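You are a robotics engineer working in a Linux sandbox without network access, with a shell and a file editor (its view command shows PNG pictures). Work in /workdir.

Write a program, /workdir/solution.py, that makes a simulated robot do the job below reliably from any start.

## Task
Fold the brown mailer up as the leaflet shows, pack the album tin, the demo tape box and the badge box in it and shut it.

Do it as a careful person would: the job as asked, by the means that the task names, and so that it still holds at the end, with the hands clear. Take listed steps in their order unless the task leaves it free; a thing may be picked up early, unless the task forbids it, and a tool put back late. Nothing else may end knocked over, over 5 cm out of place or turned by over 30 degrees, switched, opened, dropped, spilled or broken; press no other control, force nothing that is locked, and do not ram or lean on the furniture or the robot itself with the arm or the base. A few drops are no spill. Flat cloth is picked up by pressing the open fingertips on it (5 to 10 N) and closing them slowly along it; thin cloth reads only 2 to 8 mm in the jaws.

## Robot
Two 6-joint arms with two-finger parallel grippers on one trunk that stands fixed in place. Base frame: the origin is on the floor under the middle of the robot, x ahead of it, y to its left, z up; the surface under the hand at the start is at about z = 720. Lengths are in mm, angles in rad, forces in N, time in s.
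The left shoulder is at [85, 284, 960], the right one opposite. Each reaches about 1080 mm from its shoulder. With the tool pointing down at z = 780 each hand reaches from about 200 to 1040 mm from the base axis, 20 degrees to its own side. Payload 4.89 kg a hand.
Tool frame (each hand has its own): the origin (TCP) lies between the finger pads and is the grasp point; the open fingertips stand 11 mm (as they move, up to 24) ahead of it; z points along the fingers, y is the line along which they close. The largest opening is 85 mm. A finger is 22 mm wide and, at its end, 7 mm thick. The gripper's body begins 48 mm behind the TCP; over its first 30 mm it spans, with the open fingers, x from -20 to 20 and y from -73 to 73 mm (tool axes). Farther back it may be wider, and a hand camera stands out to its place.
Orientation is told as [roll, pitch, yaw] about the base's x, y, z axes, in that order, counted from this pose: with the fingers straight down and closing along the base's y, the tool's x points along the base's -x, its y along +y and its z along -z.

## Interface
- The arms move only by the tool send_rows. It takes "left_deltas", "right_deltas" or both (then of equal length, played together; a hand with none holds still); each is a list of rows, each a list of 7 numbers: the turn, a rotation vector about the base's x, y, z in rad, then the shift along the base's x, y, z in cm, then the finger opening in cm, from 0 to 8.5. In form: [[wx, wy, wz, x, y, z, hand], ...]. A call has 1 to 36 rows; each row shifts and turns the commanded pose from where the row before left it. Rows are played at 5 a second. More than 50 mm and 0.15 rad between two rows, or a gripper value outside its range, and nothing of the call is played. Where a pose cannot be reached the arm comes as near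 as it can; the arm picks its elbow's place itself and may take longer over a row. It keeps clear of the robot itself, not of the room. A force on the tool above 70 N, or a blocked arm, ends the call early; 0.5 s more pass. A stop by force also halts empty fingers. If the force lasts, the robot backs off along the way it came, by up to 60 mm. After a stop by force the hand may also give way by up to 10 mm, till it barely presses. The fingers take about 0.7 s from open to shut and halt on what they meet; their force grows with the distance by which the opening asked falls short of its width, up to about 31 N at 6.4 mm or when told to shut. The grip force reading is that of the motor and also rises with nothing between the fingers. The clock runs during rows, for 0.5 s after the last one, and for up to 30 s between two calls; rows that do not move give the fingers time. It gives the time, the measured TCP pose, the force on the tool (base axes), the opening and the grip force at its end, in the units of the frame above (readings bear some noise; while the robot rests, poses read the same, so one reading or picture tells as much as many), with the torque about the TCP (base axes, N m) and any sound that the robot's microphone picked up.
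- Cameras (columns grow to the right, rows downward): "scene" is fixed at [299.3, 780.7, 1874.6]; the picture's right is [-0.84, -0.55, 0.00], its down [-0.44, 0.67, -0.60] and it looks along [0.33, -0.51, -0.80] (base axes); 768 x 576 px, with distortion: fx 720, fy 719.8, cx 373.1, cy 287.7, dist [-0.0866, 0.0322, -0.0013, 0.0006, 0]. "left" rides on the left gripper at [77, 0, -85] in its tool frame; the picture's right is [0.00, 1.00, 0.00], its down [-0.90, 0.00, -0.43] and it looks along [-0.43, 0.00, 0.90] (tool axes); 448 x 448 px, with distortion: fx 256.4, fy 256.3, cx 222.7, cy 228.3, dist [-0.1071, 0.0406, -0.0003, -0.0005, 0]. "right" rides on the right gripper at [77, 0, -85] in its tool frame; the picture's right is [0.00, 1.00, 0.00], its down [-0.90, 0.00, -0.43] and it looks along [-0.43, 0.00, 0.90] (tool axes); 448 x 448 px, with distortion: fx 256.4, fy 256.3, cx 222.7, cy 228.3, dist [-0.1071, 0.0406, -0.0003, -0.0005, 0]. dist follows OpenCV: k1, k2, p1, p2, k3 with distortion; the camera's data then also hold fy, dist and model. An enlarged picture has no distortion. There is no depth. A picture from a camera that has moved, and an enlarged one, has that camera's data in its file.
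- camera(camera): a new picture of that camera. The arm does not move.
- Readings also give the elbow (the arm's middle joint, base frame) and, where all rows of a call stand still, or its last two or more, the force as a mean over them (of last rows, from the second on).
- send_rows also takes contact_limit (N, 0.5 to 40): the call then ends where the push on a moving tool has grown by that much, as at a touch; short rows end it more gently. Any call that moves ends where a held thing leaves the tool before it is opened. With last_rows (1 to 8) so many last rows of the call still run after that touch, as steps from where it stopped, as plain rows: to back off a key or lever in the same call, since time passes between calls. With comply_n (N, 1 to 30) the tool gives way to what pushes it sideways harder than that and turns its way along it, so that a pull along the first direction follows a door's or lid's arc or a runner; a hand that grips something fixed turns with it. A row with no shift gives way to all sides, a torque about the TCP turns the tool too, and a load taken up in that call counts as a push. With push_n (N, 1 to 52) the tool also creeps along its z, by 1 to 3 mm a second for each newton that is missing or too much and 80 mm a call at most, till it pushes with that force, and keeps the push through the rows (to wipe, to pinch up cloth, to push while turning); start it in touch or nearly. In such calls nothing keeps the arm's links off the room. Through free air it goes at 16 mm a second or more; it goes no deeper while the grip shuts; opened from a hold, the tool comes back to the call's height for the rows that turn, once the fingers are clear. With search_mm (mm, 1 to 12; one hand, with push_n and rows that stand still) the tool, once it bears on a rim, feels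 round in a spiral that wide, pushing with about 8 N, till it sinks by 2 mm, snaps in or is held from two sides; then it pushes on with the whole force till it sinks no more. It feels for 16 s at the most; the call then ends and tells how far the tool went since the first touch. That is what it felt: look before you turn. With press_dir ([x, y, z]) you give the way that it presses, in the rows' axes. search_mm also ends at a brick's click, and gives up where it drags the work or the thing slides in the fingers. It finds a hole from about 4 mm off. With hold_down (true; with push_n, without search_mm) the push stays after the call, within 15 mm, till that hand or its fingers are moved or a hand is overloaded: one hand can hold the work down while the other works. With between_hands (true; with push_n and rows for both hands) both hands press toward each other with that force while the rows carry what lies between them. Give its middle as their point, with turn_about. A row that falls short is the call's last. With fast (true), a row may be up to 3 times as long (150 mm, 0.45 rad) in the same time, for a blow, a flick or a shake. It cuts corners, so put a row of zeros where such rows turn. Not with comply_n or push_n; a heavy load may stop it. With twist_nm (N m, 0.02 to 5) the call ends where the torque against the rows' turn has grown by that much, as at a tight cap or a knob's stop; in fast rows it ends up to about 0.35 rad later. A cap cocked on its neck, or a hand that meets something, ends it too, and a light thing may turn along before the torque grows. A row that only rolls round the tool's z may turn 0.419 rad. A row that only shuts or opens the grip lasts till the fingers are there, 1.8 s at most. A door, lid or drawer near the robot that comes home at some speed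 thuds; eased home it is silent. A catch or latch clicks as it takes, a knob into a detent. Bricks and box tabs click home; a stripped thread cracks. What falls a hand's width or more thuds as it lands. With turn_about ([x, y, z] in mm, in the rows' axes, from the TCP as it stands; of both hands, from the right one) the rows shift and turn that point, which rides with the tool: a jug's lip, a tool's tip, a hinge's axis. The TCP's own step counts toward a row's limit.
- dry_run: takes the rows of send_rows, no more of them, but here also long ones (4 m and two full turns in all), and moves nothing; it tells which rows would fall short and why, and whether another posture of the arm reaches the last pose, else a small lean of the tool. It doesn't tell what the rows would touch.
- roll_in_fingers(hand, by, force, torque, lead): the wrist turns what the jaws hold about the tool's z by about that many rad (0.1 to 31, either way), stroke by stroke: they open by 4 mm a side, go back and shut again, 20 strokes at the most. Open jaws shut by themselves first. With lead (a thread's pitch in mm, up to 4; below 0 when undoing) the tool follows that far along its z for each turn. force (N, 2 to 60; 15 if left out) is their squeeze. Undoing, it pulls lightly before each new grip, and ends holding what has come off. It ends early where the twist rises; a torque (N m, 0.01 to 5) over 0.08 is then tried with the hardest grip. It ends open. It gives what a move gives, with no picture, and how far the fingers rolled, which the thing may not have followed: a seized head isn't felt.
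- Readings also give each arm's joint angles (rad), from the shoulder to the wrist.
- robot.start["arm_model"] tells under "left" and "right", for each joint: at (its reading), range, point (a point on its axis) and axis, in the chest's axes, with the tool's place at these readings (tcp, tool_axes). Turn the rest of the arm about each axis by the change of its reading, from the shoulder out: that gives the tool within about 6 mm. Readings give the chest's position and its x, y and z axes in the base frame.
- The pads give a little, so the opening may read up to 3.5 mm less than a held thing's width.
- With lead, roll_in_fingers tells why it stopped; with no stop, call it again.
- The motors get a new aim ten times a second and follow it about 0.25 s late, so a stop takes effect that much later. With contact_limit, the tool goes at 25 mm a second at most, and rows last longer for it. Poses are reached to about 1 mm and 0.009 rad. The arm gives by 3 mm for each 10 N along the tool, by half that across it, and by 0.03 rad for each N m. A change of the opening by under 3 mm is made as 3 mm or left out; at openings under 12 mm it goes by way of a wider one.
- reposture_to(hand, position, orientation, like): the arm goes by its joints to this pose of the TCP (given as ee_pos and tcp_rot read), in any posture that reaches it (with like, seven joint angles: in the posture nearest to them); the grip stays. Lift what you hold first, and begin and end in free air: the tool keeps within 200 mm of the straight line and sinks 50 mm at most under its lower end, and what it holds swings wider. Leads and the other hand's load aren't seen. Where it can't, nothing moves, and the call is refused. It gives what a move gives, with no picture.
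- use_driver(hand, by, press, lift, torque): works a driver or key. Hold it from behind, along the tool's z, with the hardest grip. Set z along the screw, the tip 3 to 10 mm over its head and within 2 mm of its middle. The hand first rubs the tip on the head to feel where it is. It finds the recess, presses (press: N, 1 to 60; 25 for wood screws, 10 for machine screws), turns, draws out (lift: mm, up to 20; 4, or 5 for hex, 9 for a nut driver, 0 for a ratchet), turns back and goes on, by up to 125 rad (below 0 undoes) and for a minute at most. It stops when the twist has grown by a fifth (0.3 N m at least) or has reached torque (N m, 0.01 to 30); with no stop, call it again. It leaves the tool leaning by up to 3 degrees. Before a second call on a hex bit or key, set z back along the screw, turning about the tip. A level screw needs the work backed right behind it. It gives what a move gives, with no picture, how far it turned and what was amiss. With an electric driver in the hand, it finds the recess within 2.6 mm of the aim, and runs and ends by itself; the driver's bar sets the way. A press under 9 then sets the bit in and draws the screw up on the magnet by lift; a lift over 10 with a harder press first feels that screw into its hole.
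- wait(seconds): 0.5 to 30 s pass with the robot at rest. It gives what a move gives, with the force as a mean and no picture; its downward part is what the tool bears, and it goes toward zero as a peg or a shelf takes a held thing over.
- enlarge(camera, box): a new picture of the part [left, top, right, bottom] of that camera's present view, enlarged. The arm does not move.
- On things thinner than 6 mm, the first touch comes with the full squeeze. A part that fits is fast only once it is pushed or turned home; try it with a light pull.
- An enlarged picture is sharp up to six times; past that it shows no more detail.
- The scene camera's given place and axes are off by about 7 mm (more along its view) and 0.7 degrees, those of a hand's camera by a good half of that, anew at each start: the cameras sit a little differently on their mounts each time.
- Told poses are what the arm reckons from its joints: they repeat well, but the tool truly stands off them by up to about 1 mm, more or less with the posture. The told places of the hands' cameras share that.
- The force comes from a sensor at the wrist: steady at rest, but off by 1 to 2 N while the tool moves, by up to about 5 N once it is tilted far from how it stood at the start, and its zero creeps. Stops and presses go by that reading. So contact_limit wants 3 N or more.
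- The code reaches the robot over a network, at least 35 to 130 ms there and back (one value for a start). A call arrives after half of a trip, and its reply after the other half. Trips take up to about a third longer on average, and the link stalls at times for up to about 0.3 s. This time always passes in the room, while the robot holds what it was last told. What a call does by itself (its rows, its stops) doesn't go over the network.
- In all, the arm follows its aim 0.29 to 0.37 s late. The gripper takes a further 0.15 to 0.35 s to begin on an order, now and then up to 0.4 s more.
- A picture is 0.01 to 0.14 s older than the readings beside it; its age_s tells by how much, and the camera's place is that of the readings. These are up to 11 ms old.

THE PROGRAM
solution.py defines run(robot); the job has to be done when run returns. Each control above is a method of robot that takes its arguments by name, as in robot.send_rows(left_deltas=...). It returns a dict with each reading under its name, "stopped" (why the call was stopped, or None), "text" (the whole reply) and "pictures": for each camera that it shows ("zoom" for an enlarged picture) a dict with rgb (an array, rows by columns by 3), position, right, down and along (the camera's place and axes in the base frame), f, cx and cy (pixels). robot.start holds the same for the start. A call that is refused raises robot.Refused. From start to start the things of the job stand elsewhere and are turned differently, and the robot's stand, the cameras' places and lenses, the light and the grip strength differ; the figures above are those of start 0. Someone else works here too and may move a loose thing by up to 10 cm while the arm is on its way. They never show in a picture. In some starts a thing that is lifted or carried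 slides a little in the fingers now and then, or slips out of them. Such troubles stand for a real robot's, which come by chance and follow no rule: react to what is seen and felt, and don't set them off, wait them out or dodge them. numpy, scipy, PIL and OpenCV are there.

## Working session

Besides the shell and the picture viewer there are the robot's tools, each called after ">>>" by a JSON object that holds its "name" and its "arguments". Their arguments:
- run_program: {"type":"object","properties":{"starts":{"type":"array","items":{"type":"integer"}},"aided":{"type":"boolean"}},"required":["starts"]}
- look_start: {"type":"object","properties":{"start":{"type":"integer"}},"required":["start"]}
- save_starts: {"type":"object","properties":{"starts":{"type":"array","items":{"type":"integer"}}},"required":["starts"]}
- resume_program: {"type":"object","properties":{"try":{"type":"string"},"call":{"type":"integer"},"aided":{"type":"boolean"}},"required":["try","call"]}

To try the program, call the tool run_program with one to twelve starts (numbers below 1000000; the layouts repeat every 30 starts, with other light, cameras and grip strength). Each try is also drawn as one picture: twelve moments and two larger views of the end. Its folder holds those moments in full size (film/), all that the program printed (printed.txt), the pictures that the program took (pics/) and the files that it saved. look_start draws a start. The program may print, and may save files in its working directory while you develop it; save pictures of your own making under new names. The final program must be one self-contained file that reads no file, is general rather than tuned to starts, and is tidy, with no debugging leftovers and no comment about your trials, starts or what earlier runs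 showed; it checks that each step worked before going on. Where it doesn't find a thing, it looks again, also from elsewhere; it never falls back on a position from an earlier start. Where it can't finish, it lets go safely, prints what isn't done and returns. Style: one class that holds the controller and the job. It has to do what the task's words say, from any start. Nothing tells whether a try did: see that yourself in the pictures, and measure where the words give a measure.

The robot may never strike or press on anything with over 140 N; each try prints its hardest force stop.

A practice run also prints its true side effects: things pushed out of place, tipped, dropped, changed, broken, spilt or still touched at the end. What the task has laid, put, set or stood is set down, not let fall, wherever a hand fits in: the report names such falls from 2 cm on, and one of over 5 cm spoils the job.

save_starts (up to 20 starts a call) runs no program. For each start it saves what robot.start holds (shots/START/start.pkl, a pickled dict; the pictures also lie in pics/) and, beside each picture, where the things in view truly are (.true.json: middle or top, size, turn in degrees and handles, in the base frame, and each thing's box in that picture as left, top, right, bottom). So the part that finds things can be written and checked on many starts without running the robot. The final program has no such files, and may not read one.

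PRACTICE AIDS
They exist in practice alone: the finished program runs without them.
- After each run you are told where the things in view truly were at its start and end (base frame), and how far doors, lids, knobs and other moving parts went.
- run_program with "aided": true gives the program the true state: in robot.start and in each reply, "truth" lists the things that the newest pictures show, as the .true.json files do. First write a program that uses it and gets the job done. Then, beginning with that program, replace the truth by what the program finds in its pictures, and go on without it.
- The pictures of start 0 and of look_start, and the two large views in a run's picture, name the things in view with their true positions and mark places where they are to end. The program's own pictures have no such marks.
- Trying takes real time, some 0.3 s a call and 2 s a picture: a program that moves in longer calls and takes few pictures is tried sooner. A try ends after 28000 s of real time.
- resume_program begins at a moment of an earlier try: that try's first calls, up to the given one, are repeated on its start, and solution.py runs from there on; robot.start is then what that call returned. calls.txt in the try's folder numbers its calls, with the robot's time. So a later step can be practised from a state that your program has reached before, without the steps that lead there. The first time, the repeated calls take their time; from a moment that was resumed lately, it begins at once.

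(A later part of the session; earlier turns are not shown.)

```bash
cd /workdir && sed -n 1,420p job.py
```

```text
"""Folds the brown mailer, packs the three things in it and shuts it.

Poses are 4 x 4 matrices, lengths are in mm and angles in degrees. The mailer's frame has its origin on the table under
the middle of the base, X toward the right side wall and Y toward the lid.
"""
import re
from itertools import product

import cv2
import numpy as np
from scipy.optimize import least_squares
from scipy.spatial.transform import Rotation

HANDS = ("left", "right")
SIDE = {"left": -1, "right": 1}
OTHER = {"left": "right", "right": "left"}
ARM_FOOT = {"left": np.array([60, 420, 960]), "right": np.array([60, -420, 960])}
CAMERA = (77, 0, -85)
FINGERS = np.array([(0, 330), (70, 325), (95, 275), (125, 262), (145, 275), (140, 340), (125, 392), (323, 392),
                    (308, 340), (303, 275), (323, 262), (353, 275), (378, 325), (448, 330), (448, 448), (0, 448)])
EX, EY, EZ = np.eye(3)
DOWN = np.diag([-1.0, 1.0, -1.0])
TABLE = 720.0
ITEMS = {"album tin": (89, 53), "demo tape box": (75, 56), "badge box": (66, 46)}
ITEM_HEIGHT = 16
# Colours as log(red / green) and log(green / blue).
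TINTS = {"album tin": (-0.4, -0.55), "demo tape box": (0.1, 1.3), "badge box": (1.05, 0.25), "ball": (-0.6, 0.5),
         "white": (0, 0), "lit card": (0.12, 0.5), "shaded card": (0.55, 0.65), "table": (0.45, 0.4)}
HALF_BLANK = [(10, -132.7), (90, -132.7), (122, -127.8), (147, -114.3), (147, -62), (166.4, -62), (172.7, -58), (245, -55.5),
              (245, 55.5), (172.7, 58), (166.4, 62), (147, 62), (147, 114.3), (122, 127.8), (90, 130.3), (92, 136.6),
              (103, 140.1), (113, 146.6), (123, 155.6), (135, 168.6), (145.8, 185.6), (145.8, 223.6), (82.2, 247.6),
              (77, 254), (77, 300), (71, 315), (56, 321), (0, 321)]


# Geometry

def sin(deg):
    return np.sin(np.radians(deg))


def cos(deg):
    return np.cos(np.radians(deg))


def unit(v):
    v = np.asarray(v, float)
    return v / np.linalg.norm(v)


def rigid(R=np.eye(3), p=(0, 0, 0)):
    T = np.eye(4)
    T[:3, :3], T[:3, 3] = R, p
    return T


def shift(x=0.0, y=0.0, z=0.0):
    return rigid(p=(x, y, z))


def turn(axis, deg, about=(0, 0, 0)):
    R = Rotation.from_rotvec(unit(axis) * np.radians(deg)).as_matrix()
    return rigid(R, np.asarray(about, float) - R @ about)


def on_table(x, y, yaw):
    return shift(x, y, TABLE) @ turn(EZ, yaw)


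def apply(T, points):
    return np.asarray(points, float) @ T[:3, :3].T + T[:3, 3]


def within(T, points):
    """The points in the frame T."""
    return apply(np.linalg.inv(T), points)


def delta(A, B):
    """Rotation vector (rad) and shift that take pose A to pose B."""
    return np.r_[Rotation.from_matrix(B[:3, :3] @ A[:3, :3].T).as_rotvec(), B[:3, 3] - A[:3, 3]]


def between(A, B, part):
    d = delta(A, B) * part
    return rigid(Rotation.from_rotvec(d[:3]).as_matrix() @ A[:3, :3], A[:3, 3] + d[3:])


def near(A, B, distance, angle):
    d = delta(A, B)
    return np.linalg.norm(d[3:]) < distance and np.degrees(np.linalg.norm(d[:3])) < angle


def box_gap(points, middle, half):
    """Distance of each point from an upright box."""
    return np.linalg.norm(np.maximum(np.abs(points - np.asarray(middle)) - half, 0), axis=-1)


# The hands

def tool(point, z, x, at=(0, 0, 0)):
    """Tool pose with its z and (roughly) its x as given and its own point `at` on `point`."""
    z = unit(z)
    y = unit(np.cross(z, x))
    R = np.c_[np.cross(y, z), y, z]
    return rigid(R, np.asarray(point, float) - R @ at)


def reach(opening):
    """How far the fingertips stand ahead of the TCP."""
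    return np.sqrt(57 ** 2 - (opening / 2 - 5.5) ** 2) - 32.8


def poke(point, normal, z, x):
    """Pose of the shut fingertips, lying against a plane at `point` from the side of its `normal`."""
    T = tool(point, z, x, (0, 0, reach(0)))
    n = T[:3, :3].T @ normal
    return shift(*(np.asarray(normal) * (11 * abs(n[0]) + 7 * abs(n[1])))) @ T


def posture(hand, T):
    """How far the arm is stretched (817 is straight) and how far the wrist is rolled at this pose."""
    wrist = T[:3, 3] - 242 * T[:3, 2] - ARM_FOOT[hand]
    heading = np.arctan2(wrist[1], wrist[0]) - SIDE[hand] * np.arcsin(min(1, 134 / np.hypot(*wrist[:2])))
    out = np.array([np.cos(heading), np.sin(heading), 0])
    link = unit(np.cross(T[:3, 2], np.cross(EZ, out)))
    wrist -= 100 * link
    return np.hypot(wrist @ out, wrist[2]), np.degrees(np.arctan2(link @ T[:3, 1], -link @ T[:3, 0]))


def viewpoint(hand, target, heading, height):
    """An upright pose within reach from which the hand's camera looks along `heading` at `target`."""
    ahead = np.array([cos(heading), sin(heading), 0])
    T = tool(np.array([*target[:2], TABLE + height]) - 0.3 * height * ahead, -EZ, -ahead, CAMERA)
    while posture(hand, T)[0] > 790:
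        T = shift(*(10 * unit(ARM_FOOT[hand] - T[:3, 3]))) @ T
    return T


# The mailer's panels, each as the turn from where it lies in the flat blank

def front(angle):
    return turn(-EX, angle, (0, -61.3, 1.5))


def back(angle):
    return turn(EX, angle, (0, 61.3, 1.5))


def ear(wall, side, angle):
    return wall @ turn((0, -side, 0), angle, (90 * side, 0, 1.5))


def lid(wall, lean):
    return back(wall) @ turn(EX, lean - wall, (0, 133.6, 1.5))


def flap(lean, angle):
    return lid(89, lean) @ turn(EX, angle, (0, 254, 1.5))


# Pictures

def edges(line, height, spacing=4):
    """Points with the directions toward the card, along a line that has the card on its left and its mirror image."""
    found = []
    for a, b in zip(line, line[1:]):
        a, b = np.array([*a, height]), np.array([*b, height])
        count = int(np.linalg.norm(b - a) / spacing)
        found += [(a + (b - a) * (k + 0.5) / count, np.cross(EZ, unit(b - a))) for k in range(count)]
    return np.vstack([found, np.array(found) * (-1, 1, 1)])


BLANK = edges(HALF_BLANK, 3)
RIM = np.vstack([edges([(14, -62.3), (84, -62.3)], 73, 2), edges([(87, -58.3), (93, -58.3)], 76, 0.4),
                 edges([(94.3, -56), (94.3, 56)], 76, 2), edges([(85.2, 56), (85.2, -56)], 76, 2)])
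FLAT_WINGS = edges(HALF_BLANK[15:20], 3, 2)
SHUT_LID = edges([(82.3, -55), (82.3, 20)], 76, 2)


def mounted(view, error):
    """The view corrected for its camera's mount: three turns and three shifts in the camera's own axes."""
    axes = Rotation.from_rotvec(np.radians(error[:3])).as_matrix() @ view["told axes"]
    return dict(view, axes=axes, place=view["position"] + error[3:] @ view["told axes"])


def sample(view, points):
    """The picture's lightness at a grid of points, NaN where they do not show."""
    q = (points - view["place"]) @ view["axes"].T
    xy = q[..., :2] / np.maximum(q[..., 2:], 1)
    r2 = np.minimum((xy ** 2).sum(-1, keepdims=True), 2)
    pixels = xy * (1 + view["dist"][0] * r2 + view["dist"][1] * r2 ** 2) * view["f"] + (view["cx"], view["cy"])
    return cv2.remap(view["rgb"][..., 1], np.float32(pixels), None, cv2.INTER_LINEAR, borderValue=np.nan)


def land(view, rays, height):
    """Where rays, given in the camera's axes, come down to that height over the table."""
    rays = rays @ view["axes"]
    return view["place"] + rays * ((TABLE + height - view["place"][2]) / rays[:, 2])[:, None]


def search(view, model, guess, spread, turns, step):
    """The pose within `spread` and `turns` of the guess at which most of the model lies on edges in the picture."""
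    size, span = int(np.linalg.norm(model[:, 0, :2], axis=1).max() / step) + 2, int(spread / step)
    x, y = np.meshgrid(*[np.arange(-size - span, size + span + 1) * step] * 2)
    top = np.log(sample(view, apply(guess, np.dstack([x, y, np.full(x.shape, model[:, 0, 2].mean())]))))
    slope = np.nan_to_num(np.dstack(np.gradient(top)[::-1]))
    slope = cv2.GaussianBlur(slope / (np.linalg.norm(slope, axis=2, keepdims=True) + 0.15), None, 1.0)
    best = (-np.inf,)
    for angle in range(-turns, turns + 1, 3):
        turned = apply(turn(EZ, angle), model)[..., :2]
        pattern = np.zeros((2 * size + 1, 2 * size + 1, 2), np.float32)
        column, row = np.round(turned[:, 0] / step + size).astype(int).T
        np.add.at(pattern, (row, column), turned[:, 1])
        _, score, _, at = cv2.minMaxLoc(cv2.matchTemplate(slope, pattern, cv2.TM_CCORR))
        if score > best[0]:
            best = (score, guess @ shift(*((np.array(at) - span) * step)) @ turn(EZ, angle))
    return best[1]


def trace(view, model, pose, width):
    """The model's points whose edge shows within `width`, the rays to those edges, and how many points are in view."""
    offsets = np.arange(-width - 2, width + 2.1, 0.25)
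    points = apply(pose, model[:, :1] + offsets[:, None] * model[:, 1:])
    profile = sample(view, points)
    seen = np.isfinite(profile).all(1)
    profile = np.nan_to_num(profile)
    rise = cv2.GaussianBlur(profile[:, 8:] - profile[:, :-8], (9, 1), 0)
    rows, peak = np.arange(len(model)), rise.argmax(1)
    good = seen & (peak > 3) & (peak < rise.shape[1] - 4) & (rise[rows, peak] > 0.1 * profile[rows, peak])
    return model[good], (points[rows, peak + 4][good] - view["place"]) @ view["axes"].T, int(seen.sum())


def shows(view, model, pose):
    """Whether most of the model's edges show at that pose."""
    return len(trace(view, model, pose, 2.5)[0]) > 0.65 * len(model)


def patches(view, name, height):
    """The rectangles around the patches of that colour, taken to lie at `height`: their poses and sides."""
    tint = np.nan_to_num(-np.diff(np.log(cv2.GaussianBlur(view["rgb"], (3, 3), 0))))
    nearest = np.linalg.norm(tint[:, :, None] - list(TINTS.values()), axis=3).argmin(2)
    patch = cv2.morphologyEx(np.uint8(nearest == list(TINTS).index(name)), cv2.MORPH_CLOSE, np.ones((3, 3)))
    lens = np.array([[view["f"], 0, view["cx"]], [0, view["f"], view["cy"]], [0, 0, 1]])
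    for contour in cv2.findContours(patch, cv2.RETR_EXTERNAL, cv2.CHAIN_APPROX_NONE)[0]:
        if cv2.contourArea(contour) > 60:
            rays = cv2.undistortPoints(np.float64(contour), lens, np.array(view["dist"]))[:, 0]
            points = land(view, np.c_[rays, np.ones(len(rays))], height)
            middle, sides, angle = cv2.minAreaRect(np.float32(points[:, :2]))
            yield on_table(*middle, angle + 90 * (sides[0] < sides[1])), np.sort(sides)[::-1]


def spot(view, name, level=0):
    """The pose of that item if the picture shows all of it."""
    best = (14, None)
    for pose, sides in patches(view, name, (level + 0.5) * ITEM_HEIGHT):
        eye = within(pose, view["place"])
        error = np.abs(sides - ITEMS[name] - ITEM_HEIGHT * np.abs(eye[:2]) / eye[2]).max()
        if error < best[0]:
            best = (error, pose)
    return best[1]


class Job:
    def __init__(self, robot):
        self.robot = robot
        self.last = robot.start
        self.pose = {h: self.measured(h) for h in HANDS}
        self.grip = {h: min(85.0, self.last[h + "_width"]) for h in HANDS}
        self.mount = {h: np.zeros(6) for h in HANDS}
        self.box = on_table(720, 200, -90)  # the mailer; until it is seen, only where the search begins
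        self.hold = None  # the holding hand in the mailer's frame
        self.edge = None  # x of the table's front edge
        self.items = {}
        self.ball = None
        self.clicks = 0

    def run(self):
        steps = (("laying the blank ready", self.lay_out), ("the front and back walls", self.fold_walls),
                 ("the side walls", self.fold_sides), ("packing", self.pack_all),
                 ("the lid's flap and wings", self.fold_lid), ("shutting the lid", self.shut))
        for k, (_, step) in enumerate(steps):
            try:
                step()
            except (RuntimeError, self.robot.Refused) as trouble:
                print(f"Stopped: {trouble}. Not done: {', '.join(name for name, _ in steps[k:])}.")
                return self.withdraw()
        print("The mailer is folded, packed and shut.")

    # Moving

    def note(self, reply):
        self.last = reply
        self.clicks += str(reply.get("heard")).count("click")
        return reply

    def measured(self, hand):
        R = Rotation.from_euler("xyz", self.last[hand + "_tcp_rot"]).as_matrix()
        return rigid(R @ DOWN, self.last[hand + "_ee_pos"])

    def move(self, paths, step=45.0, spin=0.14, **options):
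        """Plays {hand: [(pose, opening), ...]}, None for what stays. Tells whether a touch ended it."""
        track = {h: [(self.pose[h], self.grip[h])] for h in paths}
        for k in range(max(len(path) for path in paths.values())):
            legs = {}
            for h, path in paths.items():
                (A, g0), (B, g1) = track[h][-1], path[k] if k < len(path) else (None, None)
                legs[h] = (A, A if B is None else B, g0, g0 if g1 is None else g1)
            lengths = [np.linalg.norm(delta(A, B).reshape(2, 3), axis=1) / (spin, step) for A, B, _, _ in legs.values()]
            n = max(1, int(np.ceil(np.max(lengths) - 1e-6)))
            for h, (A, B, g0, g1) in legs.items():
                track[h] += [(between(A, B, i / n), g0 + (g1 - g0) * i / n) for i in range(1, n + 1)]
        count = len(next(iter(track.values())))
        for first in range(1, count, 36):
            rows = {h + "_deltas": [] for h in paths}
            for h in paths:
                for T, opening in track[h][first:first + 36]:
                    row = delta(self.pose[h], T)
                    rows[h + "_deltas"].append([float(v) for v in (*row[:3], *(row[3:] / 10), opening / 10)])
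                    self.pose[h], self.grip[h] = T, opening
            stopped = self.note(self.robot.send_rows(**rows, **options))["stopped"]
            if stopped:
                self.pose.update({h: self.measured(h) for h in paths})
                row = re.search(r"row (\d+)", stopped)
                if "left the tool" in stopped and row:
                    rest = min(first + int(row.group(1)) - 1, count - 1)
                    return self.move({h: track[h][rest:] for h in paths}, step, spin, **options)
                if "contact_limit" not in options:
                    raise RuntimeError(stopped)
                return True
        for h in paths:
            self.need(near(self.measured(h), self.pose[h], 35, 20), f"the {h} arm does not get where it should")
        return False

    def go(self, hand, *path, **options):
        return self.move({hand: list(path)}, **options)

    def fly(self, hand, *path):
        """A move that ends in free air, where the reading tells the commanded pose again, which every touch upsets."""
        self.go(hand, *path, (None, None), (None, None))
        self.pose[hand] = self.measured(hand)

    def lift(self, hand, height):
        self.fly(hand, (shift(z=height) @ self.pose[hand], None))

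    def travel(self, hand, goal, opening=None, height=0):
        """Moves over to `goal`, no lower than `height` on the way, rolling the wrist the way that its range allows."""
        ends = [shift(z=max(0, TABLE + height - T[2, 3])) @ T for T in (self.pose[hand], goal)]
        rolls = [posture(hand, T)[1] for T in ends]
        plain = [T @ turn(EZ, -roll) for T, roll in zip(ends, rolls)]
        way = [between(*plain, k) @ turn(EZ, np.interp(k, (0, 1), rolls)) for k in (0.25, 0.5, 0.75)]
        self.fly(hand, *[(T, opening) for T in (ends[0], *way, ends[1], goal)])

    def rest(self, hand, opening=None, height=0):
        """Takes the hand to its waiting place beside the mailer."""
        self.travel(hand, self.box @ tool((SIDE[hand] * 235, -50, 170), -EZ, -EY), opening, height)

    def pinch(self, hand, thickness):
        """Shuts the fingers and tells whether they hold something that thick."""
        self.go(hand, (None, 0))
        self.log(f"pinch {hand} {self.last[hand + '_width']} {self.last[hand + '_finger_force']}")
        return self.holds(hand, thickness)

    def holds(self, hand, thickness):
        return max(1.0, thickness - 4) < self.last[hand + "_width"] < thickness + 4

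    def let_go(self, hand, opening=30, away=60):
        self.go(hand, (None, opening))
        self.fly(hand, (self.pose[hand] @ shift(z=-away), None))

    def carry(self, box):
        """The holding hand's waypoint that puts the mailer at `box`."""
        return box @ self.hold, None

    def withdraw(self):
        """Puts down what an upright hand carries, opens both hands and takes them clear."""
        for hand in HANDS:
            try:
                self.pose[hand] = self.measured(hand)
                if self.grip[hand] == 0 and self.last[hand + "_width"] > 30:
                    self.go(hand, (shift(z=TABLE - self.pose[hand][2, 3]) @ self.pose[hand], None), contact_limit=4)
                self.let_go(hand, min(85, self.last[hand + "_width"] + 16), 90)
            except (RuntimeError, self.robot.Refused) as trouble:
                print(f"The {hand} hand may not be clear: {trouble}.")

    @staticmethod
    def need(worked, complaint):
        if not worked:
            raise RuntimeError(complaint)

    def insist(self, complaint, step, *arguments):
        """Repeats a step till it tells that it has worked."""
        self.need(any(step(*arguments) for _ in range(3)), complaint)

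    # Looking

    def look(self, hand):
        """A picture from the hand's camera, with the open fingers blanked out."""
        view = dict(self.robot.camera(camera=hand)["pictures"][hand], hand=hand)
        view["rgb"] = cv2.fillPoly(np.float32(view["rgb"]) + 8, [FINGERS], (np.nan,) * 3)
        view["told axes"] = np.array([view["right"], view["down"], view["along"]])
        return mounted(view, self.mount[hand])

    def look_from(self, hand, pose, height=0):
        self.travel(hand, pose, 85, height)
        return self.look(hand)

    def match(self, views, model, pose, calibrate=False):
        """Fits the model's edges to the pictures, if asked with the cameras' mounts. None where they do not agree."""
        mount = np.r_[self.mount["left"], self.mount["right"]]
        doubt = np.tile(np.repeat((0.3, 2.5), 3), 2)

        def corrected(view, mounts):
            return mounted(view, mounts.reshape(2, 6)[HANDS.index(view["hand"])])

        def gaps(x):
            T = pose @ shift(*x[:2]) @ turn(EZ, x[2])
            return [((within(T, land(corrected(view, x[3:] if calibrate else mount), rays, points[:, 0, 2])) - points[:, 0])
                     * points[:, 1]).sum(1) for view, (points, rays, _) in zip(views, traces)]

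        for width in (14, 8, 4, 3) if calibrate else (6, 4, 3) if mount.any() else (14, 8):
```

```bash
cd /workdir && sed -n 420,720p job.py
```

```text
        for width in (14, 8, 4, 3) if calibrate else (6, 4, 3) if mount.any() else (14, 8):
            traces = [trace(corrected(view, mount), model, pose, width) for view in views]
            x = least_squares(lambda x: np.r_[np.concatenate(gaps(x)), x[:3] / 50, x[3:] / doubt[:len(x) - 3]],
                              np.r_[0, 0, 0, mount][:15 if calibrate else 3], loss="soft_l1", f_scale=width / 6).x
            agreeing = [int(np.sum(np.abs(gap) < width / 2)) for gap in gaps(x)]
            pose = pose @ shift(*x[:2]) @ turn(EZ, x[2])
            mount = x[3:] if calibrate else mount
        self.seen_pose(pose, f"{agreeing}/{[t[2] for t in traces]}" + (f" {mount.round(1)}" if calibrate else ""))
        if sum(agreeing) < 50 or any(count < 0.45 * seen for count, (_, _, seen) in zip(agreeing, traces)):
            return None
        self.mount = dict(zip(HANDS, mount.reshape(2, 6)))
        return pose

    def locate(self, views, model, spread=130, turns=45, step=3):
        """Takes the mailer's pose from the pictures and tells whether they show it."""
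        pose = self.match(views, model, search(views[0], model, self.box, spread, turns, step))
        if pose is not None:
            self.box = pose
        return pose is not None

    def note_things(self, view):
        for name in ITEMS:
            pose = spot(view, name)
            if pose is not None:
                self.items[name] = pose
        for pose, sides in patches(view, "ball", 35):
            if 25 < sides[0] < 75:
                self.ball = pose[:3, 3]

    def find_blank(self):
        for target in (apply(self.box, (0, 60, 0)), (700, 50), (700, 350), (750, -150)):
            if self.locate([self.look_from("left", viewpoint("left", target, 0, 400), 200)], BLANK, 220, 180, 4):
                return
        raise RuntimeError("the mailer is not to be seen")

    def calibrate(self):
        """Looks at the flat blank from several sides, which tells its pose and how the cameras sit on the hands."""
        for _ in range(3):
            middle = apply(self.box, (0, 50, 0))
            views = [self.look_from("left", viewpoint("left", middle, *way), 200) for way in ((-100, 300), (0, 400), (90, 330))]
            self.travel("left", tool((560, 480, TABLE + 250), -EZ, -EX))
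            views += [self.look_from("right", viewpoint("right", middle, *way), 180) for way in ((10, 270), (105, 330))]
            self.travel("right", viewpoint("right", (760, -120), 0, 400))
            pose = self.match(views, BLANK, self.box, calibrate=True)
            if pose is not None:
                self.box = pose
                return
            self.find_blank()
        raise RuntimeError("the pictures of the blank do not agree")

    def survey(self, names):
        """Looks over the right part of the table till these items have been seen."""
        targets = [self.items.pop(name)[:3, 3] for name in names if name in self.items]
        for target, heading in product((*targets, (760, -120), (930, -50), (720, -300), (800, 100)), (0, 50)):
            self.note_things(self.look_from("right", viewpoint("right", target, heading, 400), 290))
            if all(name in self.items for name in names):
                return True
        return False

    def find_box(self):
        """Finds the folded box by its rim, from above with the left hand. Gives the picture."""
        for x, y, height in ((0, 45, 290), (0, 30, 340), (-70, 45, 340), (70, 45, 340)):
            view = self.look_from("left", self.box @ tool((x, y, height), -EZ, -EY), 290)
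            if self.locate([view], RIM, step=2):
                return view
        raise RuntimeError("the box is not to be seen")

    # Laying the blank at the table's edge

    def lay_out(self):
        self.travel("right", viewpoint("right", (700, -250), 0, 400), 85, 250)
        self.find_blank()
        self.calibrate()
        self.survey(ITEMS)
        self.feel_edge()
        for _ in range(8):
            self.find_blank()
            goal = self.choose_place()
            if not near(self.box, goal, 12, 3):
                self.slide_blank(goal)
            elif self.hold_base():
                return
            self.travel("right", viewpoint("right", (700, -150), 0, 300), 85, 120)
        raise RuntimeError("the blank does not come to the table's edge")

    def feel_edge(self):
        def tip(x, height):
            return tool((x, -200, TABLE + height), -EZ, -EX, (11, 0, reach(0))), 0

        self.travel("right", *tip(385, 80))
        self.go("right", tip(385, -10))
        self.need(self.go("right", tip(680, -10), step=20, contact_limit=5), "the table's edge is not to be felt")
        self.edge = self.pose["right"][0, 3] + 11
        self.log(f"edge {self.edge:.0f}")
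        self.go("right", tip(self.edge - 45, -10), tip(self.edge - 45, 150))

    def item_gap(self, points):
        """How near the points come to any item that lies on the table."""
        return min([box_gap(within(pose, points), (0, 0, 0), (*np.divide(ITEMS[name], 2), ITEM_HEIGHT)).min()
                    for name, pose in self.items.items()], default=100)

    def choose_place(self):
        """A pose with the front wall over the table's edge that the blank reaches without pushing an item."""
        def cost(goal):
            gap = min(self.item_gap(apply(T, BLANK[::3, 0])) for T in self.slide_path(goal)[1:])
            return abs(goal[1, 3] - 255) + 5 * max(0, 12 - gap) - 30 * near(self.box, goal, 12, 3)

        x = np.clip(665, self.edge + 64, self.edge + 88)
        return min((on_table(x, y, -90) for y in range(235, 316, 10)), key=cost)

    def slide_path(self, goal):
        """The blank's way to `goal`. In a long turn it gets to its place early, where both arms reach it best."""
        lead = max(1, np.degrees(abs(delta(self.box, goal)[2])) / 18)
        return [rigid(between(self.box, goal, part)[:3, :3], between(self.box, goal, min(1, part * lead))[:3, 3])
                for part in np.linspace(0, 1, int(8 + 2 * lead))]

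    def slide_blank(self, goal):
        """Cages the flat blank by two opposite inner corners and slides it toward `goal`, as far as the arms can."""
        way = self.slide_path(goal)
        best = (-np.inf,)
        for corner in product((-1, 1), (1, -1), (0,)):
            spots = {h: -SIDE[h] * np.multiply(corner, (154, 73, 0)) for h in HANDS}
            count = 0
            for T in way:
                at = {h: apply(T, spots[h]) for h in HANDS}
                if at["left"][1] < at["right"][1] - 70 or any(np.hypot(*(at[h] - ARM_FOOT[h])[:2]) > 890 for h in HANDS):
                    break
                count += 1
            room = self.item_gap(apply(self.box, [spot + 12 * np.sign(spot) for spot in spots.values()]))
            if count > 1 and count - 30 * (room < 16) > best[0]:
                best = (count - 30 * (room < 16), way[:count], spots)
        self.need(len(best) > 1, "the blank lies out of reach")
        _, way, spots = best
        halfway = way[len(way) // 2]
        facing = {h: min(-EY, EY, key=lambda x: abs(posture(h, halfway @ tool(spots[h], -EZ, x))[1])) for h in HANDS}

        def floor(hand):
            """The fingertips graze the table, unless they have to come back on to it over its edge."""
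            x = np.array([apply(T, spots[hand])[0] for T in way]) - self.edge
            return 1.5 if np.any((x[:-1] < -4) & (x[1:] > np.maximum(x[:-1], -20))) else -1.2

        def tip(hand, T, gap, height=0):
            point = spots[hand] + np.sign(spots[hand]) * gap + (floor(hand) + height) * EZ
            return T @ tool(point, -EZ, facing[hand], (0, 0, reach(0))), 0

        views = [self.look_from(h, tip(h, way[0], 9, 90)[0], 120) for h in HANDS]
        if not self.locate(views, BLANK) or not near(self.box, way[0], 5, 1.5):
            return
        self.move({h: [tip(h, way[0], 9, 90)] * 3 + [tip(h, way[0], 9, 9)] for h in HANDS})
        self.move({h: [tip(h, way[0], 9)] * 2 for h in HANDS}, step=5)
        self.log("caged")
        if not self.move({h: [*[tip(h, T, 3) for T in way], tip(h, way[-1], 7)] for h in HANDS}, step=8, spin=0.05, contact_limit=15):
            self.box = way[-1]
        self.log("slid")
        self.move({h: [(shift(z=90) @ self.pose[h], 0)] for h in HANDS})

    def hold_base(self):
        """Presses the base down with the left hand and tells whether the blank still lies as it was seen."""
        self.rest("right", 85, 120)
        self.press_base()
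        pose = self.match([self.look("right")], BLANK, self.box)
        if pose is not None and near(self.box, pose, 7, 2.5):
            return True
        self.lift("left", 130)
        return False

    def press_base(self):
        hold = self.box @ poke((20, 30, 3), EZ, (0, -sin(28), -cos(28)), -EY)
        self.travel("left", shift(z=60) @ hold, 0)
        self.go("left", (shift(z=3) @ hold, 0))
        self.go("left", *[(None, None)] * 5, push_n=20, press_dir=[0, 0, -1], hold_down=True)
        self.pose["left"] = self.measured("left")
        self.log("pressed")

    # The walls

    def fold_walls(self):
        for _ in range(3):
            if not self.fold_front():
                self.lift("left", 60)
                self.press_base()
                continue
            self.hold = front(84) @ tool((50, -116, 1.5), (-sin(25), cos(25), 0), EX)
            self.fly("right", (self.box @ self.hold @ shift(z=-55), 40))
            self.go("right", self.carry(self.box))
            if self.pinch("right", 3):
                return self.fold_back()
            self.let_go("right")
        raise RuntimeError("the front wall does not stand")

    def fold_front(self):
        """Scoops up the overhanging front wall and bends it far over, so that it springs back upright. Tells whether it did."""
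        def stick(angle, radius=58, off=(0, 0, 0)):
            T = front(angle)
            return self.box @ shift(*off) @ poke(apply(T, (32, -61.3 - radius, 0)), -T[:3, 2], (0, sin(40), -cos(40)), -EY), 0

        self.fly("right", stick(-5, 68, (160, -35, 50)), stick(-5, 68, (100, -35, 0)), stick(-5, 68, (0, -35, 0)))
        self.go("right", stick(-2, 68), step=12)
        self.go("right", *[stick(a, np.interp(a, (0, 70), (68, 57))) for a in range(8, 129, 12)])
        stopped = self.go("right", *[stick(a) for a in (*range(132, 184, 3), 183)], contact_limit=40)
        self.log("front")
        self.go("right", *[stick(a) for a in range(165, 64, -20)], stick(55, 58, (25, 0, 50)))
        self.log("rest")
        return not stopped

    def fold_back(self):
        """Bends the back wall far over by the lid's wing, then holds it upright by the lid's corner."""
        def rolled(deg):
            return self.box @ turn(EY, deg, (147, 0, 0))

        def wing(wall, lean, roll=0, at=(-124, 208), skew=0):
            return rolled(roll) @ lid(wall, lean) @ tool((*at, 1.5), (cos(skew), -sin(skew), 0), EY), None

        self.lift("left", 130)
        ready = wing(0, 0, 22)[0] @ shift(z=-60)
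        self.fly("left", (self.box @ tool((-170, 120, 200), (1, 0, -1), (1, 0, 1)), 70), (shift(z=30) @ ready, 70))
        self.go("right", self.carry(rolled(22)), spin=0.08)
        self.log("rolled")
        self.go("left", (ready, 70), wing(0, 0, 22))
        self.need(self.pinch("left", 3), "the lid's wing is not in the fingers")
        way = [(a, np.interp(a, (0, 80, 140), (0, 80, 98)), np.interp(a, (10, 80), (22, 0))) for a in range(10, 141, 10)]
        self.move({"left": [wing(*w) for w in way], "right": [self.carry(rolled(w[2])) for w in way]})
        self.log("back")
        self.go("left", wing(125, 92), wing(110, 86), wing(92, 82))
        self.go("left", (None, 18))
        self.go("left", wing(92, 82, 0, (-112, 240), 8), wing(92, 82, 0, (-80, 250), 12))
        self.need(self.pinch("left", 3), "the lid is not in the fingers")
        self.go("left", (shift(z=-8) @ self.pose["left"], None), step=2, contact_limit=4)
        self.hold = np.linalg.inv(self.box) @ self.pose["left"]
        self.let_go("right")
        self.log("level")

    def fold_sides(self):
        self.fly("right", (self.box @ tool((200, -20, 130), (-cos(40), 0, -sin(40)), -EY), 0))
        self.fold_ears("right")
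        self.push_front("right")
        self.fold_side("right", 147)
        self.hold = self.astride("right", 45)
        self.need(self.pinch("right", 9), "the right wall is not in the fingers")
        self.let_go("left")
        self.fly("left", (self.box @ tool((-230, 60, 130), (cos(40), 0, -sin(40)), -EY), 0))
        self.fold_ears("left")
        self.fold_side("left", 95)
        self.lift("left", 85)
        self.rest("left", 85)
        x = max(self.box[0, 3], self.edge + 85)
        place = on_table(x, min(self.box[1, 3], ARM_FOOT["right"][1] + np.sqrt(890 ** 2 - (x - ARM_FOOT["right"][0]) ** 2)), -90)
        self.go("right", self.carry(shift(z=1) @ place), self.carry(place), step=10)
        self.box = place
        self.let_go("right", 20, 85)

    def fold_ears(self, hand):
        s = SIDE[hand]

        def stick(angle, off=(0, 0, 0)):
            T = ear(wall, s, angle)
            radius, height = np.interp(angle, (0, 60), (48, 42)), np.interp(angle, (-60, 70), (25, 17))
            skew = np.interp(angle, (-60, 90), (-20, 20))
            z = (-s * cos(40) * cos(skew), row * cos(40) * sin(skew), -sin(40))
            point = apply(T, (s * (90 + radius), row * (61.3 + height), 0))
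            return self.box @ shift(*off) @ poke(point, -T[:3, 2], z, -EY), 0

        for wall, row in ((back(90), 1), (front(83), -1)):
            self.go(hand, stick(-60, (s * 70, row * 25, 25)), stick(-60, (0, row * 12, 0)),
                    *[stick(a) for a in (-50, -25, 0, 20, 40, 60, 80, 100, 120, 135, 150, 160, 170, 170)])
            self.log("ear")
            self.go(hand, *[stick(a) for a in (145, 120, 95, 70)], stick(70, (s * 70, 0, 25)))
            self.log("ear rest")

    def push_front(self, hand):
        """Sets the front wall upright again, which bending its ear has pulled out."""
        def stick(angle, off=(0, 0, 0)):
            T = front(angle)
            z = (-0.5 * SIDE[hand], 0.5, -0.7)
            return self.box @ shift(*off) @ poke(apply(T, (SIDE[hand] * 60, -120, 0)), -T[:3, 2], z, -EY), 0

        clear = stick(60, (SIDE[hand] * 70, 0, 30))
        self.fly(hand, clear, *[stick(a) for a in (60, 80, 94, 94, 60)], clear)
        self.log("front rest")

    def fold_side(self, hand, pivot):
        """Lifts the side flap, rolls it over the ears between the two fingertips and seats it."""
        s, holder = SIDE[hand], OTHER[hand]

        def jaws(out, height, slope, opening):
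            """The edge of the fingertip that works the inner wall at that place, the tool sloping inward."""
            T = tool((s * out, 0, height), (-s * cos(slope), 0, -sin(slope)), -EY)
            upper = np.sign(T[:3, 1] @ (-s, 0, 1))
            return self.box @ T @ shift(0, -upper * opening / 2, -reach(opening)), opening

        def wedge(bend):
            """One fingertip on the outer wall and one on the inner wall, which is bent over by `bend`."""
            inner = np.array([93.2, 74.7]) + 6.3 * np.array([-sin(bend / 2), cos(bend / 2)])
            inner += np.interp(bend, (80, 140), (46, 60)) * np.array([-sin(bend), cos(bend)])
            inner += 1.5 * np.array([cos(bend), sin(bend)])
            inner[1] = max(inner[1], np.interp(bend, (156, 180), (19, 22)))
            span = inner - (94.7, np.interp(bend, (0, 80, 140, 160, 180), (43, 27, 15, 16, 21.5)))
            inner[0] -= np.interp(bend, (50, 90), (-1, 1.5))
            return jaws(*inner, max(22, np.degrees(np.arctan2(-span[0], span[1]))), min(85, np.linalg.norm(span)))

        clicks = self.clicks
```

```bash
cd /workdir && sed -n 720,990p job.py; cat dev.py; cat views.py; cat mk.sh lg.sh
```

```text
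        clicks = self.clicks
        self.travel(hand, self.box @ tool((s * 230, 0, 140), -EZ, -EY))
        tipped = self.box @ turn(EY, -s * np.degrees(95 / (250 + pivot)), (-s * pivot, 0, 0))
        self.move({holder: [self.carry(tipped)], hand: [jaws(275, 70, 33, 0)]})
        self.go(hand, jaws(275, 34, 33, 0), jaws(220, 34, 33, 0))
        self.log("under")
        self.move({holder: [self.carry(self.box)], hand: [jaws(205, 55, 33, 0), jaws(175, 90, 26, 0), jaws(145, 116, 22, 0)]}, step=20)
        self.go(hand, *[jaws(145, 116, 22, opening) for opening in (20, 40, 60, 85, 85)])
        self.log("opened")
        self.go(hand, *[wedge(bend) for bend in range(6, 151, 6)], step=15)
        self.log("bend 150")
        for start in (150, 160, 170):
            self.go(hand, *[wedge(start + more) for more in (2.5, 5, 7.5, 10)])
            self.log(f"bend {start + 10}")
        self.need(self.pinch(hand, 9), f"the {hand} wall does not fold")
        for _ in range(3):
            self.seat(hand)
            if self.clicks > clicks:
                return
        raise RuntimeError(f"the {hand} wall's tabs do not click home")

    @staticmethod
    def astride(hand, height):
        return tool((SIDE[hand] * 90.3, 0, height), -EZ, -EY)

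    def seat(self, hand):
        """Pinches the double wall so that its tabs stand over their slots and pushes them home with the palm."""
        self.go(hand, (None, 15))
        self.go(hand, (self.box @ self.astride(hand, 33), None))
        self.go(hand, (None, 0))
        self.go(hand, (self.box @ self.astride(hand, 17), None), step=6)
        self.log("palm")
        self.go(hand, (self.box @ self.astride(hand, 33), None), (None, 15))
        self.go(hand, (self.box @ self.astride(hand, 18), None), step=3, contact_limit=16)
        self.log("palm open")
        self.fly(hand, (self.box @ self.astride(hand, 45), 20))
        self.log("seated")

    # Packing

    def pack_all(self):
        """Stacks the items in the box, those first that the right hand can take upright."""
        self.gate()
        order = sorted(ITEMS, key=lambda name: name not in self.items or not self.choose_grasp(name, ())[2])
        for level, name in enumerate(order):
            self.pack(name, level)
            self.log("packed")

    def gate(self, opening=None):
        """The right hand's way point between the items and the box, clear of the lid."""
        self.travel("right", self.box @ tool((235, -20, 130), -EZ, -EY), opening)

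    def pack(self, name, level):
        for _ in range(6):
            grasp, width, upright = self.pick(name)
            self.gate()
            if self.holds("right", width) and upright:
                self.find_box()
                self.rest("left", height=290)
            if not self.holds("right", width):
                continue
            if not upright:
                self.items[name] = rigid(self.items[name][:3, :3], apply(self.box, (200, -10, 0)))
                self.travel("right", shift(z=40) @ self.items[name] @ grasp, None, 90)
                self.set_down(self.items[name] @ grasp, width, 20)
                continue
            place = self.box @ tool((0, 4, 6), -EZ, -EY, (0, 0, reach(width)))
            self.travel("right", shift(z=100) @ place, None, 130)
            self.set_down(place, width, 25 + 22 * level)
            self.gate(85)
            pose = spot(self.find_box(), name, level)
            self.log(f"inside {None if pose is None else within(self.box, pose[:3, 3]).round()}")
            if pose is not None and np.all(np.abs(within(self.box, pose[:3, 3])[:2]) < (55, 35)):
                del self.items[name]
                return
        raise RuntimeError(f"the {name} does not get into the box")

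    def choose_grasp(self, name, failed):
        """The best pinch for the right hand: its pose in the item's frame, its width and whether it is upright."""
        item, size = self.items[name], ITEMS[name]
        others = {other: pose for other, pose in self.items.items() if other != name}
        body = np.array([(0, -55, -40), (0, 55, -40), (0, -45, -75), (0, 45, -75), CAMERA, (0, 0, -130), (0, 0, -190), (0, 0, -250)])
        girth = np.array([20, 20, 22, 22, 24, 42, 42, 55])
        choices = []
        for quarter, tilt, skew, camera, short in product(range(4), range(0, 51, 10), (0, -12, 12, -22, 22), (-1, 1), (0, 1)):
            length, width = size[::-1] if quarter % 2 else size
            if width + 0.8 * abs(skew) > 76 or (camera < 0 and tilt > 20) or (not tilt and (skew or short)):
                continue
            tip = (-short * (length / 2 - 16) + 8 * sin(tilt), 0, 3 + 11 * sin(tilt))
            grasp = turn(EZ, 90 * quarter + skew) @ tool(tip, (sin(tilt), 0, -cos(tilt)), camera * EX, (0, 0, reach(width)))
            T = item @ grasp
            stretch, roll = posture("right", T)
            cost = tilt + abs(skew) + 8 * short + (width - size[1]) + abs(roll) / 20
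            cost += 20 * max(0, stretch - 804) + 20 * max(0, abs(roll) - 160)
            cost += 25 * sum(abs(T[:3, 1] @ earlier[:3, 1]) > 0.9 for earlier in failed)
            points = np.array([apply(shift(z=z) @ T, body) for z in (0, 50, 100)])
            gap = np.minimum(box_gap(within(self.box, points), (0, 0, 38), (95, 63, 38)),
                             box_gap(within(self.box, points), (0, 85, 165), (146, 25, 95)))
            if self.ball is not None:
                gap = np.minimum(gap, box_gap(points, self.ball, (25, 25, 50)))
            cost += 3 * max(0, 8 - (gap - girth).min())
            fingers = apply(T, [(x, y * (width / 2 + 14), reach(width)) for x in (-11, 11) for y in (-1, 1)])
            for other, pose in others.items():
                cost += 5 * max(0, 8 - box_gap(within(pose, fingers), (0, 0, 0), (*np.divide(ITEMS[other], 2), 20)).min())
            choices.append((cost, grasp, width, not tilt))
        return min(choices, key=lambda choice: choice[0])[1:]

    def aside(self, T):
        """The pose moved out to the right, till the hand passes the lid."""
        x, y, _ = within(self.box, T[:3, 3])
        return shift(*(self.box[:3, 0] * (max(0, 270 - x) if y > 10 else 0))) @ T

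    def pick(self, name):
        """Looks at the item from just over it, grips it and lifts it. Gives what choose_grasp gave."""
        failed = []
        for attempt in range(8):
            if name not in self.items:
                self.need(self.survey([name]), f"the {name} is not to be seen")
                self.gate()
            grasp, width, upright = self.choose_grasp(name, failed)
            over = shift(z=70) @ self.items[name] @ grasp
            self.travel("right", self.aside(over), 85, 130)
            self.fly("right", (over, None))
            pose = spot(self.look("right"), name)
            self.seen_item(name, pose)
            if pose is not None:
                pose = pose @ turn(EZ, 180 * (pose[:3, 0] @ self.items[name][:3, 0] < 0))
                stayed, self.items[name] = near(pose, self.items[name], 15, 10), pose
                if stayed and self.take(pose @ grasp, width):
                    return grasp, width, upright
                failed += [pose @ grasp] * stayed
            else:
                self.go("right", (self.aside(over), None))
                self.need(self.survey([name]), f"the {name} is not to be seen")
                self.gate()
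        raise RuntimeError(f"the {name} cannot be gripped")

    def take(self, grip, width):
        """Comes down on an item, grips and lifts it, and tells whether it is held."""
        opening = 85 if grip[2, 2] > -0.99 else min(85, width + 18)
        self.go("right", (shift(z=50) @ grip, opening), (shift(z=22) @ grip, None))
        if self.go("right", (grip, None), step=5, contact_limit=6) or not self.pinch("right", width):
            self.go("right", (None, opening))
        over = shift(z=100) @ grip
        self.go("right", (over, None), (self.aside(over), None), step=30)
        self.log("lifted")
        return self.grip["right"] == 0 and self.holds("right", width)

    def set_down(self, pose, width, above):
        """Lowers the item toward `pose`, slowly from `above` it on, and lets it go where it touches."""
        if self.holds("right", width):
            self.go("right", (shift(z=above) @ pose, None))
            self.go("right", (shift(z=-8) @ pose, None), step=4, contact_limit=4)
            self.log("set")
        self.go("right", (None, min(85, width + 14)))
        self.lift("right", 110)

    # The lid

    def fold_lid(self):
        self.insist("the tuck flap cannot be bent", self.bend_flap)
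        for hand in ("right", "left"):
            self.insist(f"the {hand} wing does not fold", self.fold_wing, hand)

    def bend_flap(self):
        """The right hand holds the box by its wall while the left one bends the tuck flap over."""
        self.rest("left", height=290)
        hold = self.box @ shift(y=-28) @ self.astride("right", 55)
        self.travel("right", shift(z=60) @ hold, 60)
        bent = not self.go("right", (hold, None), contact_limit=6) and self.pinch("right", 9)
        if bent:
            if self.take_flap("left", 78, 6):
                way = ((76, 25), (70, 45), (62, 65), (55, 85), (50, 102), (48, 116), (48, 116), (56, 95), (66, 72), (75, 54))
                self.go("left", *[(self.flap_grip("left", *angles), None) for angles in way])
                self.log("flap rest")
            bent = self.holds("left", 3)
            self.let_go("left", 60, 90)
        self.let_go("right", 40, 70)
        self.rest("right", 0)
        self.find_box()
        return bent

    def flap_grip(self, hand, lean, angle):
        s = SIDE[hand]
        return self.box @ flap(lean, angle) @ tool((s * 25, 298, 1.5), (-s * sin(28), -cos(28), 0), s * EX)

    def take_flap(self, hand, lean, angle):
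        grip = self.flap_grip(hand, lean, angle)
        self.travel(hand, grip @ shift(z=-75), 75, 200)
        self.go(hand, (grip, None))
        return self.pinch(hand, 3)

    def fold_wing(self, hand):
        """The other hand holds the lid by its flap while this one bends the wing over."""
        s, holder = SIDE[hand], OTHER[hand]

        def stick(angle, off=(0, 0, 0)):
            T = turn((0, -s, 0), angle, (82.2 * s, 0, 1.5))
            skew = np.interp(angle, (0, 180), (-5, 35))
            z = (-s * cos(28) * cos(skew), -sin(28), -cos(28) * sin(skew))
            return self.box @ lid(89, 75) @ shift(*off) @ poke(apply(T, (s * 126, 189, 0)), -T[:3, 2], z, EZ), 0

        self.rest("left", 0, 290)
        held = self.take_flap(holder, 75, 54)
        if held:
            self.travel(hand, *stick(-20, (s * 80, 20, 0)), 150)
            self.go(hand, *[stick(a) for a in (*range(-20, 141, 20), 155, 170, 177, 181, 181)])
            self.log("wing")
            self.go(hand, *[stick(a) for a in (160, 135, 110, 80)], stick(80, (s * 80, 20, 0)))
            self.log("wing rest")
            self.rest(hand)
        self.let_go(holder, 60, 90)
        self.rest("right", 0)
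        view = self.find_box()
        return held and not shows(view, FLAT_WINGS[s * FLAT_WINGS[:, 0, 0] > 0], self.box @ lid(89, 77))

    def shut(self):
        self.crease_lid()
        self.insist("the lid does not stay shut", self.tuck)

    def crease_lid(self):
        """Bends the lid over with upright fingertips on its fold to the flap, where they do not push the box along."""
        def tip(lean, height=0):
            T = flap(lean, np.interp(lean, (77, 120), (56, 66)))
            fold, edge = apply(T, (0, 254, 1.5)), apply(T, (0, 272, 0))
            y = np.interp(lean, (110, 135), (edge[1] + 11, fold[1] - 4))
            return self.box @ tool((-10, y, max(edge[2], fold[2] + 2) + height), -EZ, -EY, (0, 0, reach(0))), 0

        self.travel("left", *tip(66, 25), 270)
        self.go("left", *[tip(lean) for lean in (*range(70, 167, 6), *range(158, 125, -8))], tip(126, 50))
        self.log("forward (128,56)")

    def tuck(self):
        """The left hand steers the flap in while the right one backs the box; then the right one shuts the lid."""
        def backstop(*off):
            z = (-cos(42) * cos(24), -cos(42) * sin(24), -sin(42))
            return self.box @ shift(*off) @ poke((25, 64, 35), EY, z, -EY), 0

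        def wedge(lean, angle, away=0):
            """One fingertip on the lid and one on the flap."""
            radius = np.interp(lean, (148, 157), (43, 38))
            on_lid, on_flap = apply(flap(lean, 0), (-10, 254 - radius, 0)), apply(flap(lean, angle), (-10, 254 + radius, 0))
            opening = np.linalg.norm(on_lid - on_flap)
            T = tool((on_lid + on_flap) / 2, np.cross(on_lid - on_flap, EX), -EX, (0, 0, reach(opening) + away))
            return self.box @ T, opening

        def stick(lean, down=0):
            T = lid(90, lean)
            return self.box @ shift(z=-down) @ poke(apply(T, (52, 228, 0)), -T[:3, 2], (-0.55, 0, -0.85), -EY), 0

        self.go("right", backstop(60, 25, 70), backstop(10, 15, 15), backstop())
        self.travel("left", *wedge(128, 56, 45))
        self.go("left", wedge(130, 58))
        self.go("left", *[wedge(*angles) for angles in ((134, 72), (138, 86), (140, 100), (141, 114), (141, 114))], step=8, spin=0.07)
        self.log("bent (141,114)")
        self.go("left", *[wedge(*angles) for angles in ((147, 114), (152, 112), (157, 108))], step=8, spin=0.07)
        self.log("bent (157,108)")
        self.go("right", backstop(10, 15, 15), backstop(50, 20, 110), stick(145), stick(153), stick(159))
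        self.let_go("left", self.grip["left"] + 10, 70)
        self.log("left")
        self.go("right", *[stick(lean) for lean in range(162, 178, 3)])
        self.log("lowered")
        self.go("right", stick(180, 3), step=2, contact_limit=15)
        self.log(f"pressed {self.last['right_ee_pos']}")
        self.lift("right", 90)
        self.rest("right")
        view = self.look_from("left", self.box @ tool((0, 45, 290), -EZ, -EY), 250)
        self.log("shut")
        return self.locate([view], RIM, step=2) and shows(view, SHUT_LID, self.box)


import pickle, inspect
CHEAT = False
SHORT = {'front wall':'F','back wall':'B','left front ear':'lfe','right front ear':'rfe','left back ear':'lbe','right back ear':'rbe','left outer wall':'Lo','right outer wall':'Ro','left wall top':'Lt','right wall top':'Rt','left inner wall':'Li','right inner wall':'Ri','lid':'lid','left lid wing':'lw','right lid wing':'rw','tuck flap':'tk'}
class Dev(Job):
    def __init__(s, robot):
        s.truth = {}; s.seen = {}; super().__init__(robot); s.f = open('log.txt', 'w'); s.note(robot.start)
        s.n = 0
        if STATE:
            for k, v in pickle.loads(bytes.fromhex(STATE)).items(): setattr(s, k, v)
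    def note(s, r):
        s.n = getattr(s, 'n', 0) + 1
        for t in r.get('truth', None) or []: s.truth[t['name']] = t
        if r.get('stopped') and hasattr(s, 'f'): print('   STOP', r['stopped'][:150], file=s.f, flush=True)
        if hasattr(s, 'f'):
            for l in r.get('text', '').split('\n'):
                if any(w in l for w in ('sound', 'short', 'heard')): print('   |', l[:150], file=s.f, flush=True)
        return super().note(r)
    def truebox(s):
        t = s.truth['brown mailer']; return shift(t['centre'][0], t['centre'][1], 720) @ turn(EZ, t['yaw'])
    def log(s, tag=''):
        r = s.last; o = f"#{s.n} {tag} t{r['t']:.0f}"; B = getattr(s, 'box', np.eye(4)); Bi = np.linalg.inv(B)
        fm = lambda v: ','.join(f'{x:.0f}' for x in v)
        for h in HANDS:
            T = s.measured(h); F = B[:3, :3].T @ r[h + '_wrist_force']
            e = np.linalg.norm(T[:3, 3] - s.pose[h][:3, 3])
            if np.linalg.norm(F) > 2.5: o += f" {h[0].upper()}F[{fm(F)}]"
            if e > 1.5: o += f" {h[0].upper()}err{e:.0f}"
            if abs(r[h + '_width'] - s.grip[h]) > (2 if s.grip[h] else 3.5) or (s.grip[h] < 30 and .3 < r[h + '_width'] < 2.2): o += f" {h[0].upper()}w{r[h+'_width']:.1f}"
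        for t in r.get('truth', []):
            if t['name'] == 'brown mailer':
                o += f" M[{fm(apply(Bi, t['centre']))}],{t['yaw']:.0f},{t['tilt']}"
            if t['name'] in ITEMS:
                p = apply(Bi, t['centre']).round()
                if np.abs(p - s.seen.get(t['name'], 0)).max() > 1.5: o += f" {t['name'][:5]}[{fm(p)}],{t['yaw']:.0f},{t['tilt']}"; s.seen[t['name']] = p
            k = SHORT.get(t['name'][13:])
            if k and abs(t['now'] - s.seen.get(k, 0)) > 0.9: o += f" {k}={t['now']:.0f}"; s.seen[k] = t['now']
        print(o, file=s.f, flush=True)
        with open('states.txt', 'a') as g: print(s.n, pickle.dumps({k: v for k, v in vars(s).items() if k not in ('robot', 'last', 'f', 'sc')}).hex(), file=g)
    def err(s, pose, t):
        d = within(pose, t['centre']); a = t['yaw'] - np.degrees(np.arctan2(pose[1, 0], pose[0, 0]))
        return f"err[{d[0]:.1f},{d[1]:.1f}] {(a + 90) % 180 - 90:.1f}"
    def seen_pose(s, pose, text):
        t = s.truth.get('brown mailer')
        print(f'   see #{s.n}', pose[:2, 3].round(), text, s.err(pose, t) if t else '', file=s.f, flush=True)
    def seen_item(s, name, pose):
        t = s.truth.get(name)
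        print(f'   item #{s.n}', name, None if pose is None else (pose[:2, 3].round(), s.err(pose, t) if t else ''), file=s.f, flush=True)
    def look(s, hand):
        v = super().look(hand); s.n += 1; s.pics = getattr(s, 'pics', 0) + 1
        import sys
        raw = {k: v[k] for k in v if k != 'rgb'}; raw['rgb'] = np.nan_to_num(v['rgb'] - 8).astype(np.uint8)
        raw.update(box=s.box, truth=dict(s.truth) if 'truth' in s.last else {}, caller=[f.function for f in inspect.stack()[1:5]])
        pickle.dump(raw, open(f'view_{s.n:03d}.pkl', 'wb'))
        return v
    def locate(s, views, model, *a, **k):
        ok = super().locate(views, model, *a, **k)
        if model is RIM and CHEAT and 'truth' in s.last: s.box = s.truebox(); return True
        return ok
    def bad(s, **k):
        return any(not lo <= s.seen.get(n, 0) <= hi for n, (lo, hi) in k.items())
    def shot(s, cam='scene', at=(0, 30, 60), half=170):
        if cam != 'scene': return s.note(s.robot.camera(camera=cam))
        if not hasattr(s, 'sc'):
            s.sc = s.robot.start['pictures'].get('scene') or s.note(s.robot.camera(camera='scene'))['pictures']['scene']
        c = s.sc
        q = np.array([c['right'], c['down'], c['along']]) @ (apply(s.box, at) - c['position'])
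        u, v = c['f'] * q[0] / q[2] + c['cx'], c['f'] * q[1] / q[2] + c['cy']; k = half * c['f'] / q[2]
        return s.note(s.robot.enlarge(camera='scene', box=[int(max(0,u - k * 4 / 3)), int(max(0,v - k)), int(min(767,u + k * 4 / 3)), int(min(575,v + k))]))


import glob,pickle,cv2,numpy as np,job as m
def load(f):
    v=pickle.load(open(f,'rb')); v['raw']=v['rgb']; v['rgb']=cv2.fillPoly(np.float32(v['rgb'])+8,[m.FINGERS],(np.nan,)*3); v['file']=f
    t=v['truth'].get('brown mailer'); v['true']=m.on_table(*t['centre'][:2],t['yaw']) if t else None
    return v
def views(pat,caller):
    return [v for v in map(load,sorted(glob.glob(f'runs/{pat}/view_*.pkl'))) if caller in v['caller'][:2]]
def top(v,T,h,x=(-130,130),y=(-100,100),k=2):
    X,Y=np.meshgrid(np.arange(x[0],x[1],1/k),np.arange(y[1],y[0],-1/k)); P=m.apply(T,np.dstack([X,Y,np.full(X.shape,h)]))
    return np.nan_to_num(np.dstack([m.sample(dict(v,rgb=v['rgb'][...,[c]*3]),P) for c in (2,1,0)])).clip(0,255).astype(np.uint8)
def mont(ims,cols,name='tmp/m.png'):
    ims=list(ims); ims+=[ims[0]*0]*(-len(ims)%cols); cv2.imwrite(name,np.vstack([np.hstack(ims[i:i+cols]) for i in range(0,len(ims),cols)]))
cat job.py dev.py exp.py > solution.py
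if [ -n "$1" ]; then echo "STATE = '$(grep "^$2 " runs/$1*/states.txt | tail -1 | cut -d' ' -f2)'" >> solution.py; else echo "STATE = ''" >> solution.py; fi
# usage: sh lg.sh RUN START [from-pattern]
sed -E 's/ (album|demo |badge)\[[^ ]*//g; s/STOP stopped in row ([0-9]+) \((.).*hand\): (.{30}).*/STOP \1 \2 \3/' runs/$1_start$2/log.txt | cut -c1-190 | sed -n "/${3:-.}/,\$p"
```

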